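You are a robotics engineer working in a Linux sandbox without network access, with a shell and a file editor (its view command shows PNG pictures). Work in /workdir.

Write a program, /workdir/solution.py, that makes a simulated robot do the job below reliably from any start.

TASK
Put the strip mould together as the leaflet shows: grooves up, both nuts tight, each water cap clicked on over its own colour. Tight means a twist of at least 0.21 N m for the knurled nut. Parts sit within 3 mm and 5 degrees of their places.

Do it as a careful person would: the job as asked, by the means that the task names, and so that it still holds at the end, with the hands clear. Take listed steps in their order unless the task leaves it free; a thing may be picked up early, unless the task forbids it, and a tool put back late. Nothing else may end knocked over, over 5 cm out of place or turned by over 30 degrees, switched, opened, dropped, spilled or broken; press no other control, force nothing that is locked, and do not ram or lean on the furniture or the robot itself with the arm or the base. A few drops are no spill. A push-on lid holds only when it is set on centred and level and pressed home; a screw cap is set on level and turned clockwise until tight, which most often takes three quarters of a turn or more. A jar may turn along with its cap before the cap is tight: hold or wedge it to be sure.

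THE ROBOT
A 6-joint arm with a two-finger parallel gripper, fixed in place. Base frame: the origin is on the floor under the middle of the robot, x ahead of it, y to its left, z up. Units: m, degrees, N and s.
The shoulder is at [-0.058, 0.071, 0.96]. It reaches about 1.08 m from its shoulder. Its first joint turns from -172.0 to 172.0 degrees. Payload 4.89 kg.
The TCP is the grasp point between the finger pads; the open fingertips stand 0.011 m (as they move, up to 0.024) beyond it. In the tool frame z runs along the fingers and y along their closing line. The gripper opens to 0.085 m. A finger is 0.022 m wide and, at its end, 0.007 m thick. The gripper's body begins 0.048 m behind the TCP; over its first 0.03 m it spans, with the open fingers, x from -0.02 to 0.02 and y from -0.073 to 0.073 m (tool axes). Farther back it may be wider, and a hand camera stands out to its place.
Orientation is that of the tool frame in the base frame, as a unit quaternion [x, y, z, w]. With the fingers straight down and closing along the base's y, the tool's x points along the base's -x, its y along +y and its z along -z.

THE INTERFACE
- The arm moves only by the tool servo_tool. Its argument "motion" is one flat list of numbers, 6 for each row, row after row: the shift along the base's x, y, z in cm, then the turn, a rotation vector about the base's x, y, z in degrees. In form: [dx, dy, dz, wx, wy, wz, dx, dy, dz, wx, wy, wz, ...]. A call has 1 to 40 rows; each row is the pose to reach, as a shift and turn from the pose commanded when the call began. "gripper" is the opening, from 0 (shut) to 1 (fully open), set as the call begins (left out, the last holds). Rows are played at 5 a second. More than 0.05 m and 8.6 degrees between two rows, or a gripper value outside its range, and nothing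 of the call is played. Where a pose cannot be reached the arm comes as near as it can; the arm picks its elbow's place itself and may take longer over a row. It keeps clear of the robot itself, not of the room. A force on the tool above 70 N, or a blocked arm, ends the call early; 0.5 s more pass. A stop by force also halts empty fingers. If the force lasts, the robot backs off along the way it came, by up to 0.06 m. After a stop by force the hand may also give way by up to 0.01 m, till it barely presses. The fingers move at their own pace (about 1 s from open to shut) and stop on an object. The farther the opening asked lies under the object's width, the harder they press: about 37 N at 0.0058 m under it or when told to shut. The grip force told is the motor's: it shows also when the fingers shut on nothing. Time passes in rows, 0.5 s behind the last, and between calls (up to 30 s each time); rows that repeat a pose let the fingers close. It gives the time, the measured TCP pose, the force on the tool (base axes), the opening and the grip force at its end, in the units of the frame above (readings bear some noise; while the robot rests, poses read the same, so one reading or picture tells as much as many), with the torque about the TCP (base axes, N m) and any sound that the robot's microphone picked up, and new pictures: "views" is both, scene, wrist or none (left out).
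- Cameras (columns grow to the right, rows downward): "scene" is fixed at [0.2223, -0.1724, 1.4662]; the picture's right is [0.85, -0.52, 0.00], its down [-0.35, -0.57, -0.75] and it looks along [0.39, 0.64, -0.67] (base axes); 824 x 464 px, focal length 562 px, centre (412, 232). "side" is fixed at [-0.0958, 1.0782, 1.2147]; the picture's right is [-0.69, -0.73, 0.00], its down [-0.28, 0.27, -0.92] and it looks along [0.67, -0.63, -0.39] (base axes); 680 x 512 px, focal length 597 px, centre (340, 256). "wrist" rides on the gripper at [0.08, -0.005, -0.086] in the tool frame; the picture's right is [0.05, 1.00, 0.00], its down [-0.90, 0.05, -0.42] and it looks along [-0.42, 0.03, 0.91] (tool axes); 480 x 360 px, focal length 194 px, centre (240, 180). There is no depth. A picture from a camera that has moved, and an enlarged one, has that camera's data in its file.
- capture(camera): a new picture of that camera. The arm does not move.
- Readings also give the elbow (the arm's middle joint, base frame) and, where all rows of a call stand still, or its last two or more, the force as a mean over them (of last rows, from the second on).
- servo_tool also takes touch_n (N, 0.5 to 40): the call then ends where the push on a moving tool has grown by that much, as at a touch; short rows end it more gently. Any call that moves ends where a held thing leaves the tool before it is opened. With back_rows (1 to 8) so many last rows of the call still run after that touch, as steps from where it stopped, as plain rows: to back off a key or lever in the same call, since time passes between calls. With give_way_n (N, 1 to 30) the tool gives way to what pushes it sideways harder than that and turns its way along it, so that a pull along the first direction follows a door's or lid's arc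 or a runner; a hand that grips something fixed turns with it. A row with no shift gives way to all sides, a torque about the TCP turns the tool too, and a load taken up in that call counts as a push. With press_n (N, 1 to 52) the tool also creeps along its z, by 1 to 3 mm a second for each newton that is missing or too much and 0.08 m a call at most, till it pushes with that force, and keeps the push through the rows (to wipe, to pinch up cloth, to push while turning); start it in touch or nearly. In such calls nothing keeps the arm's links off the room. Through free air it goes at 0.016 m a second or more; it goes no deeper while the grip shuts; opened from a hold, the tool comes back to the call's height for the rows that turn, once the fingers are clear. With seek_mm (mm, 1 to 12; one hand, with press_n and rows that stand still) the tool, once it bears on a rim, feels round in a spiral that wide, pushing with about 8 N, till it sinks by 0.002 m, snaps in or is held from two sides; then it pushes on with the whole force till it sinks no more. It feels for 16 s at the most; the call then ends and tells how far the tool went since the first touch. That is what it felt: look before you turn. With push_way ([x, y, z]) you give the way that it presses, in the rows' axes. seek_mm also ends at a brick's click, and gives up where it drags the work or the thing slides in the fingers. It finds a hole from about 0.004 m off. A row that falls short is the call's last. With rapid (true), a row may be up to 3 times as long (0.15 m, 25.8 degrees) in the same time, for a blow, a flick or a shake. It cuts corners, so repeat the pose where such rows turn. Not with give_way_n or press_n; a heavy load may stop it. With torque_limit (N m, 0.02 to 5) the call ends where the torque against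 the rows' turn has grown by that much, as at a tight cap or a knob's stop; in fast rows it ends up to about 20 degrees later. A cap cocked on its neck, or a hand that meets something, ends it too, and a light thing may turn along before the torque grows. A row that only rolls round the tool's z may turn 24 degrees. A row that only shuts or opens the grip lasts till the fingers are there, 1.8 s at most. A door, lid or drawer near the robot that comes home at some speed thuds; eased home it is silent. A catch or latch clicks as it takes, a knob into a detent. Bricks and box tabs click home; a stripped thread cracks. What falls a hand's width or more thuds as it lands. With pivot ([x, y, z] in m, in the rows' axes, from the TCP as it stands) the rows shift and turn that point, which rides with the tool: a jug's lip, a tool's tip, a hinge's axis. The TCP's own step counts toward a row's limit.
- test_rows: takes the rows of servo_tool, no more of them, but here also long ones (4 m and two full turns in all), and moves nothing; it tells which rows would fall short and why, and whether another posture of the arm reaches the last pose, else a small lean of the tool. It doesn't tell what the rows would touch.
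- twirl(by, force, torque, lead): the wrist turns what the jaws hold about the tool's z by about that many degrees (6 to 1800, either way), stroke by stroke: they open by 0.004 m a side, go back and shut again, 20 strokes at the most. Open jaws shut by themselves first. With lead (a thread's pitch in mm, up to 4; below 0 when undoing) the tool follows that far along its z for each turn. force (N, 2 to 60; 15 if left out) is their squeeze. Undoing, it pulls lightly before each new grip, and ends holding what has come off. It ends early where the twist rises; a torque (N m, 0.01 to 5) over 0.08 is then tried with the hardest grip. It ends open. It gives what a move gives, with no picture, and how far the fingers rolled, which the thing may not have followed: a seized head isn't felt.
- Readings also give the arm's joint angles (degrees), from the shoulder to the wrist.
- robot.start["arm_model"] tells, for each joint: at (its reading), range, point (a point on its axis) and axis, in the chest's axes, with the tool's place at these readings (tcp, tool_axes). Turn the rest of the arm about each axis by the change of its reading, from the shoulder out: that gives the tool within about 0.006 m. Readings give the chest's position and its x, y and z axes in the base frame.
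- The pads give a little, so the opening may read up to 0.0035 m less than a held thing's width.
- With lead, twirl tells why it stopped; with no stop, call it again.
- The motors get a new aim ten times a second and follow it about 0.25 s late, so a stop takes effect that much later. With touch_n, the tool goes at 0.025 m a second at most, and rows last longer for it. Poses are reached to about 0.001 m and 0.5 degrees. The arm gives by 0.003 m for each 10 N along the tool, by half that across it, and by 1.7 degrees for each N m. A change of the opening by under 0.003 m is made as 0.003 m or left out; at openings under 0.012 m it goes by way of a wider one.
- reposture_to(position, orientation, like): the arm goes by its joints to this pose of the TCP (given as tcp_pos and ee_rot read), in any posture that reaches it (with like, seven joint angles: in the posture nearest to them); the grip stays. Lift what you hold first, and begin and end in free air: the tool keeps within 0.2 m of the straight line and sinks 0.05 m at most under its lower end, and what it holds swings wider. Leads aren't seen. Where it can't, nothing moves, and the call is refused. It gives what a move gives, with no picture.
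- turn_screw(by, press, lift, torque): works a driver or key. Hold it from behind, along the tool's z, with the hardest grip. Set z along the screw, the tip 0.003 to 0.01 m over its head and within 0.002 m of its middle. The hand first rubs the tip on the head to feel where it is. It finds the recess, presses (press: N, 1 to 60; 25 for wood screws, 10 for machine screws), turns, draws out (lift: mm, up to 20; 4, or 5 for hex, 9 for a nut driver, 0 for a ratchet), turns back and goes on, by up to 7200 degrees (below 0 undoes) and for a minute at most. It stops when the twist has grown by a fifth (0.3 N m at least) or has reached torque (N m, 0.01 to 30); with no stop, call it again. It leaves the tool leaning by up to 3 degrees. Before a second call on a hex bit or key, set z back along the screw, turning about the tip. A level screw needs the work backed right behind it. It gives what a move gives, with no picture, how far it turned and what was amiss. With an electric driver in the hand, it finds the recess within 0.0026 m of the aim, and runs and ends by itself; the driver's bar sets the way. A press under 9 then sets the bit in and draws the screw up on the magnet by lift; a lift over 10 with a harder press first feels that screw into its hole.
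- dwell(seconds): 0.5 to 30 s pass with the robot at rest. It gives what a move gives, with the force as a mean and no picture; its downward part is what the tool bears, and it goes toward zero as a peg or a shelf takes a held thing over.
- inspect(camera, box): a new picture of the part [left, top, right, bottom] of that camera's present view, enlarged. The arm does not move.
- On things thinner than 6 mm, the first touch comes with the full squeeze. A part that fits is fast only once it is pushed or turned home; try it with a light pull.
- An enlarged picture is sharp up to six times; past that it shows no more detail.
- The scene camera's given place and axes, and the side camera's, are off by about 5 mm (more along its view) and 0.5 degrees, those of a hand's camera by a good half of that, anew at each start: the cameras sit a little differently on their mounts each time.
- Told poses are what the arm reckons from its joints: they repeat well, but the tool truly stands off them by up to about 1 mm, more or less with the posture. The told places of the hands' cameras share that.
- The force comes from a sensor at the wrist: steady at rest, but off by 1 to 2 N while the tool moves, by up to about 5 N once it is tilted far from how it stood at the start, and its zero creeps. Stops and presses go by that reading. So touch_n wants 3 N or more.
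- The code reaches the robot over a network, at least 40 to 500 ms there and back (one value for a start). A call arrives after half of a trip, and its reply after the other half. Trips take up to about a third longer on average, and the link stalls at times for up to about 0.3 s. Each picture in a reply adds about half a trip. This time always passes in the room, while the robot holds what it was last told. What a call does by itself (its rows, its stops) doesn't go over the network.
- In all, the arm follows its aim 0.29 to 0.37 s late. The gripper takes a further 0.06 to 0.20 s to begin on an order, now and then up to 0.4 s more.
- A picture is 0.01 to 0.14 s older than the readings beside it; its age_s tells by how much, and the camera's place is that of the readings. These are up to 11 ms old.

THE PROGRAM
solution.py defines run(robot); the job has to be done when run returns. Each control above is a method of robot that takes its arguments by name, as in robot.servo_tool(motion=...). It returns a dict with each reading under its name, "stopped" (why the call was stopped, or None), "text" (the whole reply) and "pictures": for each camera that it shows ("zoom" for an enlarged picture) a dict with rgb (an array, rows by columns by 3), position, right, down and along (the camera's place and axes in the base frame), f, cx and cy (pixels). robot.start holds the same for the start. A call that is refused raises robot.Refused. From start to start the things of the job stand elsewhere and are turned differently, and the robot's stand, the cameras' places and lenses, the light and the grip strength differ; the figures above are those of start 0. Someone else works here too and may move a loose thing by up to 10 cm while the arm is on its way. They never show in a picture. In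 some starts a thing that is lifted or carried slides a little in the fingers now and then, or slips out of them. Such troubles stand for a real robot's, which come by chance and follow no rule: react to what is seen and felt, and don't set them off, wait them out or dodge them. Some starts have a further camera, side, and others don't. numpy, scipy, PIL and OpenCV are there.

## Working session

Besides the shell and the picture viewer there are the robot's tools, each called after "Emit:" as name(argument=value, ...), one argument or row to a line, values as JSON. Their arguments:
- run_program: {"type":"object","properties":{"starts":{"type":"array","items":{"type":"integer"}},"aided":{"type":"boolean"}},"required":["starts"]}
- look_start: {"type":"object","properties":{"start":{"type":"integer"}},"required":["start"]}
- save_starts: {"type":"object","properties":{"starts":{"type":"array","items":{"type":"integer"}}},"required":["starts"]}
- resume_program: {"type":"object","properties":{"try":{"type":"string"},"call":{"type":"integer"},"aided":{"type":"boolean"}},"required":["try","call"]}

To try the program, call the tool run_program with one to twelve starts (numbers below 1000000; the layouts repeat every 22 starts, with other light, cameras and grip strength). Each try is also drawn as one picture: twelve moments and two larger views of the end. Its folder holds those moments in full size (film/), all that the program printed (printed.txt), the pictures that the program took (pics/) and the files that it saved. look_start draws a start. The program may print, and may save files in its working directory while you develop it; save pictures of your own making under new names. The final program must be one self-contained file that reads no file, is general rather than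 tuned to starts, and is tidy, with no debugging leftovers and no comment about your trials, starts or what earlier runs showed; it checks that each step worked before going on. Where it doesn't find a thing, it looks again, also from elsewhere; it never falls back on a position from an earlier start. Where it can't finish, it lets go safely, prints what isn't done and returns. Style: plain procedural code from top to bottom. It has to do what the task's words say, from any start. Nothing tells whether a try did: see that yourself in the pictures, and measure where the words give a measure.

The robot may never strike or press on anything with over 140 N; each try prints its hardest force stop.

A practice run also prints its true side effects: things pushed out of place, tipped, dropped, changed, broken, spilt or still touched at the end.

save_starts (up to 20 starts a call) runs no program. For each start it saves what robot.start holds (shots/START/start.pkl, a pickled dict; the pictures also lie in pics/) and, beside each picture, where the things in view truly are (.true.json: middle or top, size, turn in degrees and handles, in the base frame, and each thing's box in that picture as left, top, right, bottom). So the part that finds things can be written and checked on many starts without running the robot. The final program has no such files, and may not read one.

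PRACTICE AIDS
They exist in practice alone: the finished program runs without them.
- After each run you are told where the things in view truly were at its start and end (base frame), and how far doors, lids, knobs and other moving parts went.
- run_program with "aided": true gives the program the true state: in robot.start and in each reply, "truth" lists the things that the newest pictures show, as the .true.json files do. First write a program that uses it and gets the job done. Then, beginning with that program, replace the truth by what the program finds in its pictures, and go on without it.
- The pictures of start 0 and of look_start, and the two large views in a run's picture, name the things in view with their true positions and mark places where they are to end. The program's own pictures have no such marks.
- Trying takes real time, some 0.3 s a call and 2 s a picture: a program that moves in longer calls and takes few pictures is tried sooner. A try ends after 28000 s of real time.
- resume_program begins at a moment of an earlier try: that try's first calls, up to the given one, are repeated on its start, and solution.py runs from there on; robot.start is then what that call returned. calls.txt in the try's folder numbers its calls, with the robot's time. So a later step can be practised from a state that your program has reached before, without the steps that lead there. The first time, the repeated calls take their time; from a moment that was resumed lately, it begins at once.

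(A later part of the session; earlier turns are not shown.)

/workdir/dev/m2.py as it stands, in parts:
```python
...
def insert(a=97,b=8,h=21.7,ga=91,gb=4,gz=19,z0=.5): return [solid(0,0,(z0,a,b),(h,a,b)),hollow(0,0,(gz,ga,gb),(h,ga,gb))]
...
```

View /workdir/pics/a.png

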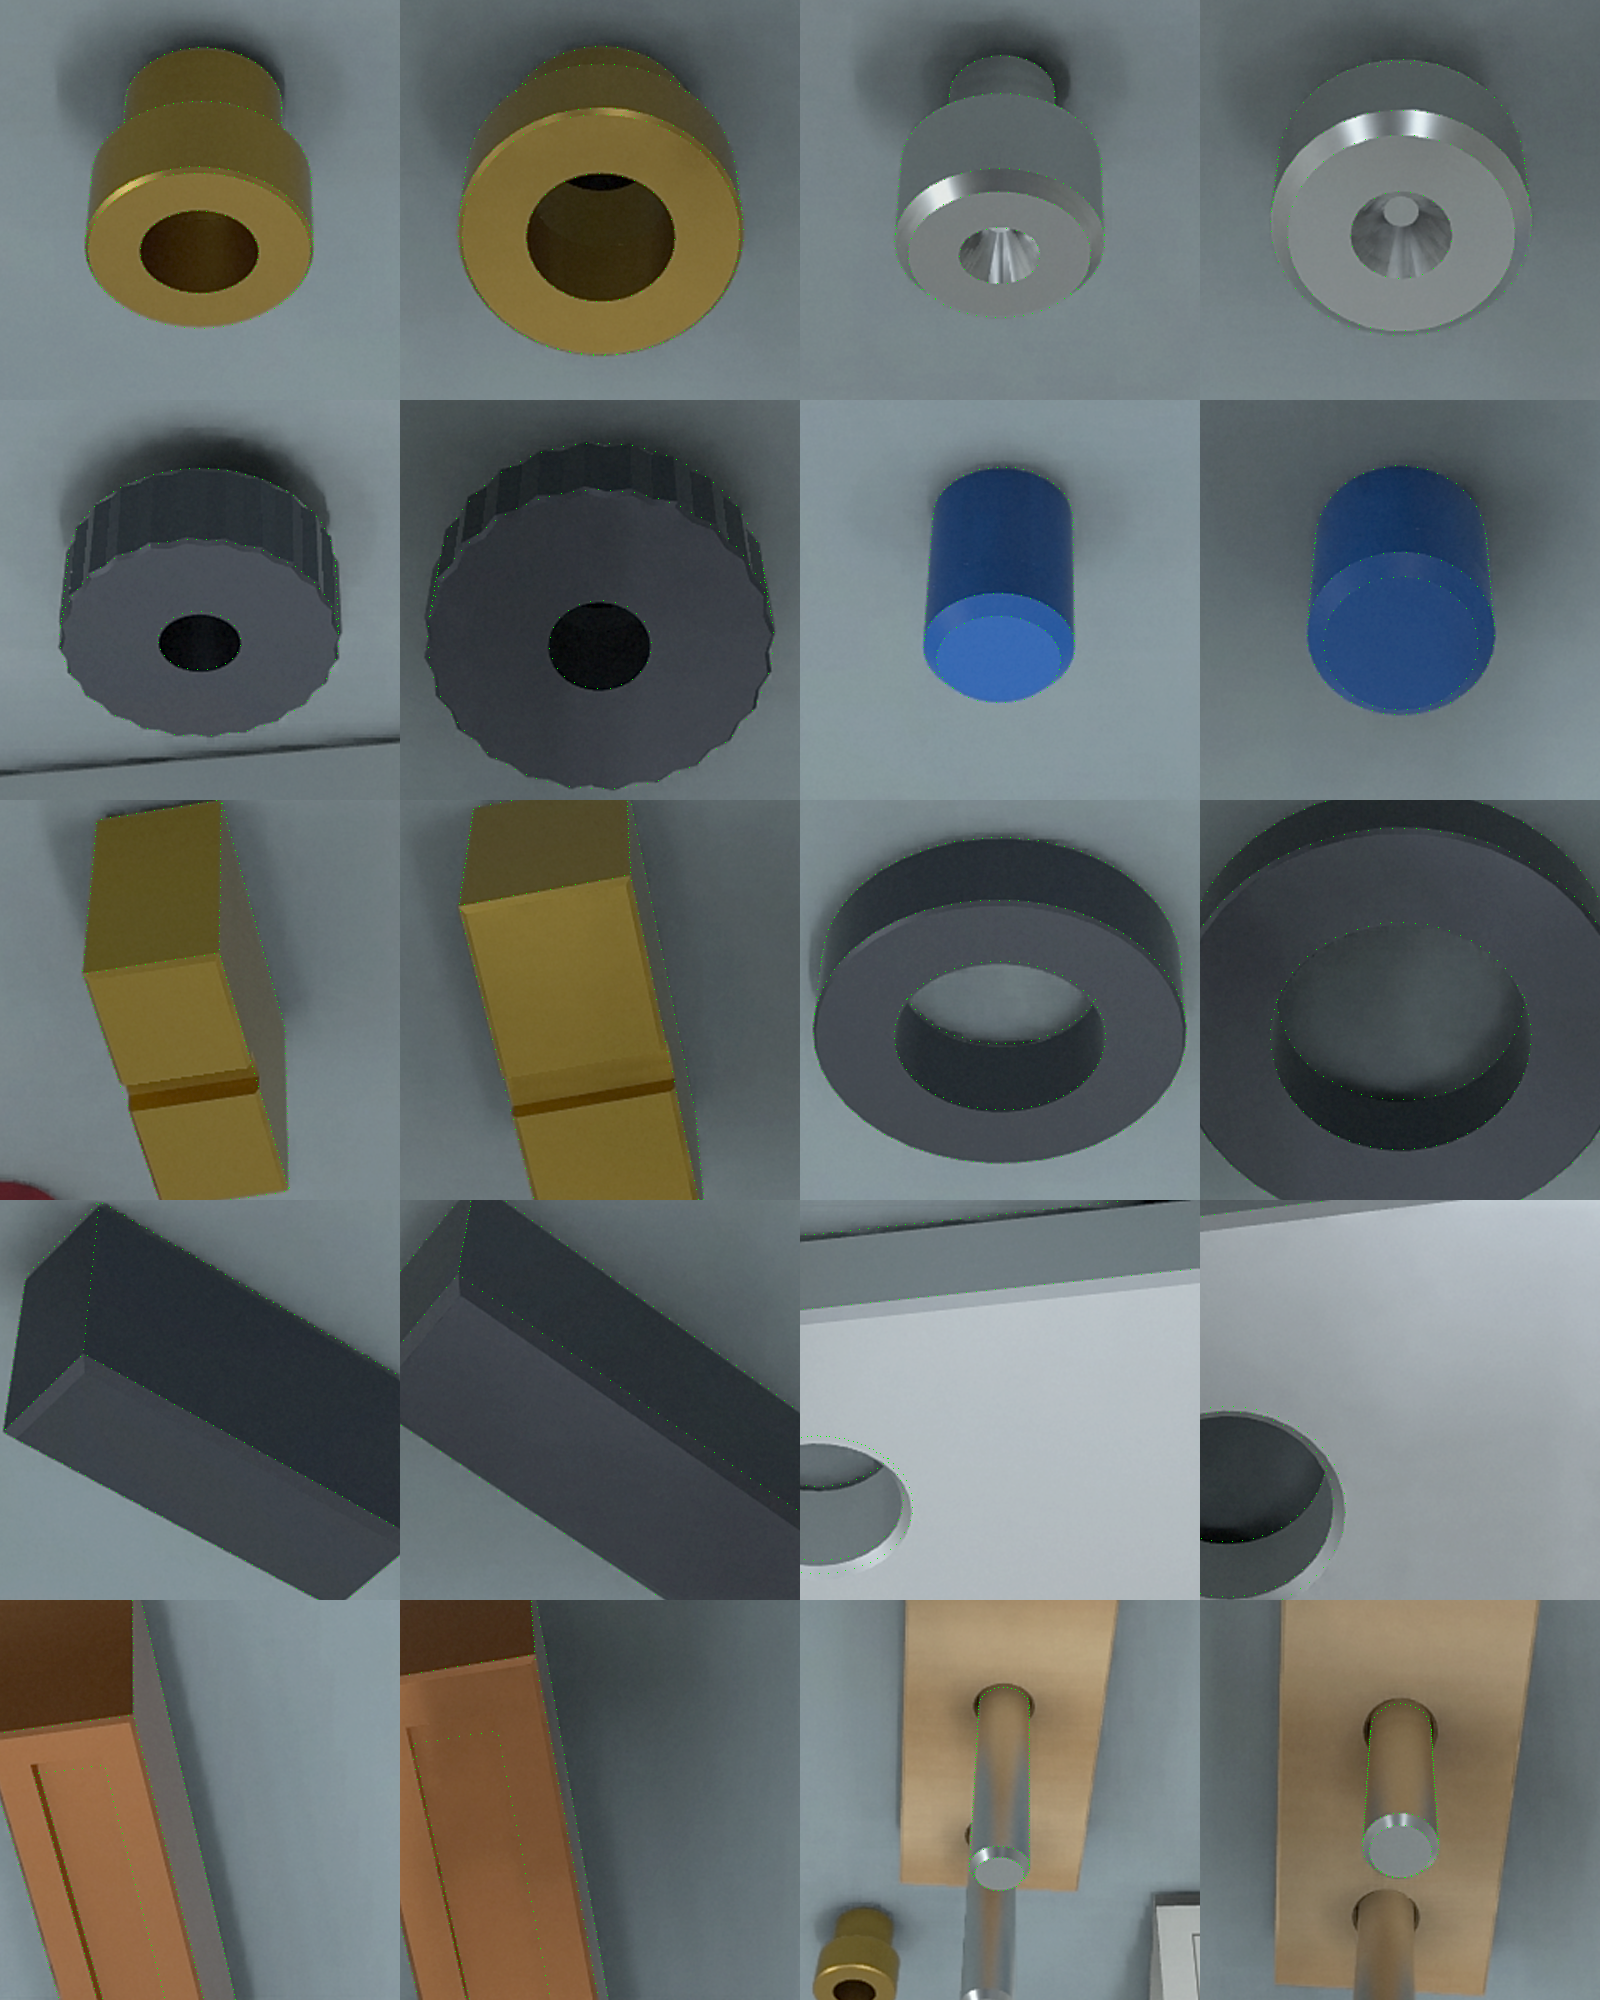

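Emit:
save_starts(
  starts=[22,23,44,45,1000],
)

```text
shots/22: start.pkl, pics/000_scene.true.json, pics/000_wrist.true.json, pics/000_side.true.json
shots/23: start.pkl, pics/000_scene.true.json, pics/000_wrist.true.json, pics/000_side.true.json
shots/44: start.pkl, pics/000_scene.true.json, pics/000_wrist.true.json, pics/000_side.true.json
shots/45: start.pkl, pics/000_scene.true.json, pics/000_wrist.true.json, pics/000_side.true.json
shots/1000: start.pkl, pics/000_scene.true.json, pics/000_wrist.true.json, pics/000_side.true.json
```

```bash
cd /workdir && cat >> tools/util.py <<'E'
def truth(i):
    T={}
    for f in glob.glob(f'/workdir/shots/{i}/pics/000_*.true.json'):
        for t in json.load(open(f))['things']: T[(t['name'],tuple(t['centre']))]=t
    return [T[k] for k in sorted(T)]
E
python3 -c "
import sys;sys.path.insert(0,'tools')
from util import *
for i in (0,22,44,1,23,45,10,1000):
    T=truth(i);d=pickle.load(open(f'shots/{i}/start.pkl','rb'))
    print(i,list(d['pictures']),d['tcp_pos'],d['pictures']['scene']['position'],d['pictures']['wrist']['f'],[(t['centre'],t['size'][0],t['yaw']) for t in T if t['name'] in('mould base','locating ring')])
P={}
for i in range(22):
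    T=truth(i);b=[t for t in T if t['name']=='mould base'][0];a=np.radians(b['yaw'])
    for t in T:
        d=np.array(t['centre'])-b['centre'];P.setdefault(t['name'],[]).append([d[0]*np.cos(a)+d[1]*np.sin(a),-d[0]*np.sin(a)+d[1]*np.cos(a)-.015,np.hypot(t['centre'][0]-.06,t['centre'][1])])
    print(i,[(t['name'],round(float(np.hypot(t['centre'][0]-.06,t['centre'][1])),3)) for t in T if np.hypot(t['centre'][0]-.06,t['centre'][1])>.9])
for k,v in P.items(): print(k,np.min(v,0).round(2),np.max(v,0).round(2))
"
```

```text
0 ['scene', 'wrist', 'side'] [0.2081, 0.5066, 1.0565] [ 0.2223 -0.1724  1.4662] 194.1 [([0.513, 0.325, 0.74], 0.04, -64.0), ([0.678, 0.551, 0.764], 0.304, -81.0)]
22 ['scene', 'wrist', 'side'] [0.3686, 0.2717, 1.0247] [0.1225 1.0877 1.4508] 169.2 [([0.513, 0.325, 0.74], 0.04, -64.0), ([0.678, 0.552, 0.764], 0.304, -81.0)]
44 ['scene', 'wrist', 'side'] [0.5766, -0.0597, 1.0826] [0.0869 0.8631 1.6447] 192.7 [([0.513, 0.325, 0.74], 0.04, -64.0), ([0.678, 0.552, 0.764], 0.304, -81.0)]
1 ['scene', 'wrist', 'side'] [0.5187, 0.1353, 1.0673] [ 0.0956 -0.242   1.5719] 169.0 [([1.113, 0.008, 0.753], 0.037, 110.0), ([0.785, -0.094, 0.775], 0.282, -138.0)]
23 ['scene', 'wrist', 'side'] [0.4696, -0.0428, 1.0193] [0.5158 0.0667 1.7777] 167.3 [([1.113, 0.008, 0.753], 0.037, 110.0), ([0.785, -0.094, 0.775], 0.282, -138.0)]
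45 ['scene', 'wrist', 'side'] [0.5292, -0.2764, 1.0657] [0.5791 0.1895 1.7576] 195.3 [([1.113, 0.008, 0.753], 0.037, 110.0), ([0.785, -0.094, 0.775], 0.282, -138.0)]
10 ['scene', 'wrist', 'side'] [0.5532, -0.0906, 1.0729] [0.0184 0.9064 1.5137] 194.8 [([0.638, 0.072, 0.746], 0.042, -18.0), ([0.619, 0.419, 0.771], 0.316, -83.0)]
1000 ['scene', 'wrist', 'side'] [0.4353, 0.4053, 1.082] [ 0.02   -0.2373  1.4115] 195.2 [([0.638, 0.072, 0.746], 0.042, -18.0), ([0.619, 0.419, 0.771], 0.316, -83.0)]
0 [('cavity insert', 0.964), ('end stop', 0.927), ('knurled nut', 1.047)]
1 [('locating ring', 1.053)]
2 [('cavity insert', 1.062)]
3 [('end stop', 1.004)]
4 [('cavity insert', 0.95), ('guide bush', 0.903)]
5 [('cavity insert', 1.054), ('end stop', 0.949), ('end stop', 1.017), ('guide bush', 0.91), ('runner block', 0.919)]
6 [('cavity insert', 0.918), ('end stop', 0.948), ('guide bush', 1.0), ('knurled nut', 1.049)]
7 [('cavity insert', 0.988), ('end stop', 1.022)]
8 [('cavity insert', 0.962), ('end stop', 1.048)]
9 [('cavity insert', 0.969)]
10 []
11 [('cavity insert', 0.906), ('runner block', 1.008)]
12 [('blue water cap', 0.922), ('cavity insert', 0.974), ('end stop', 0.945), ('end stop', 0.987)]
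13 []
14 [('cavity insert', 1.021), ('end stop', 1.049), ('knurled nut', 0.928), ('runner block', 1.002)]
15 [('end stop', 1.048)]
16 []
17 [('cavity insert', 0.997), ('runner block', 1.008)]
18 [('end stop', 0.941), ('runner block', 1.006)]
19 [('cavity insert', 0.978), ('cavity insert', 0.924), ('end stop', 1.036)]
20 [('cavity insert', 0.921)]
21 [('cavity insert', 0.987), ('end stop', 0.993), ('sprue bush', 0.922)]
blue water cap [-0.4  -0.24  0.43] [0.4  0.08 0.92]
cavity insert [-0.42 -0.25  0.44] [-0.03  0.1   1.06]
end stop [-0.43 -0.25  0.45] [0.39 0.19 1.05]
guide bush [-0.33 -0.27  0.38] [0.42 0.26 1.  ]
guide pillar [ 0.19 -0.06  0.57] [0.28 0.14 0.79]
knurled nut [-0.38 -0.25  0.41] [0.39 0.24 1.05]
locating ring [-0.31 -0.22  0.45] [0.38 0.21 1.05]
mould base [ 0.   -0.02  0.54] [ 0.   -0.02  0.83]
runner block [-0.42 -0.24  0.52] [0.38 0.13 1.01]
sprue bush [-0.05 -0.25  0.43] [0.37 0.19 0.92]
top plate [-0.06 -0.2   0.42] [ 0.03 -0.12  0.76]
```

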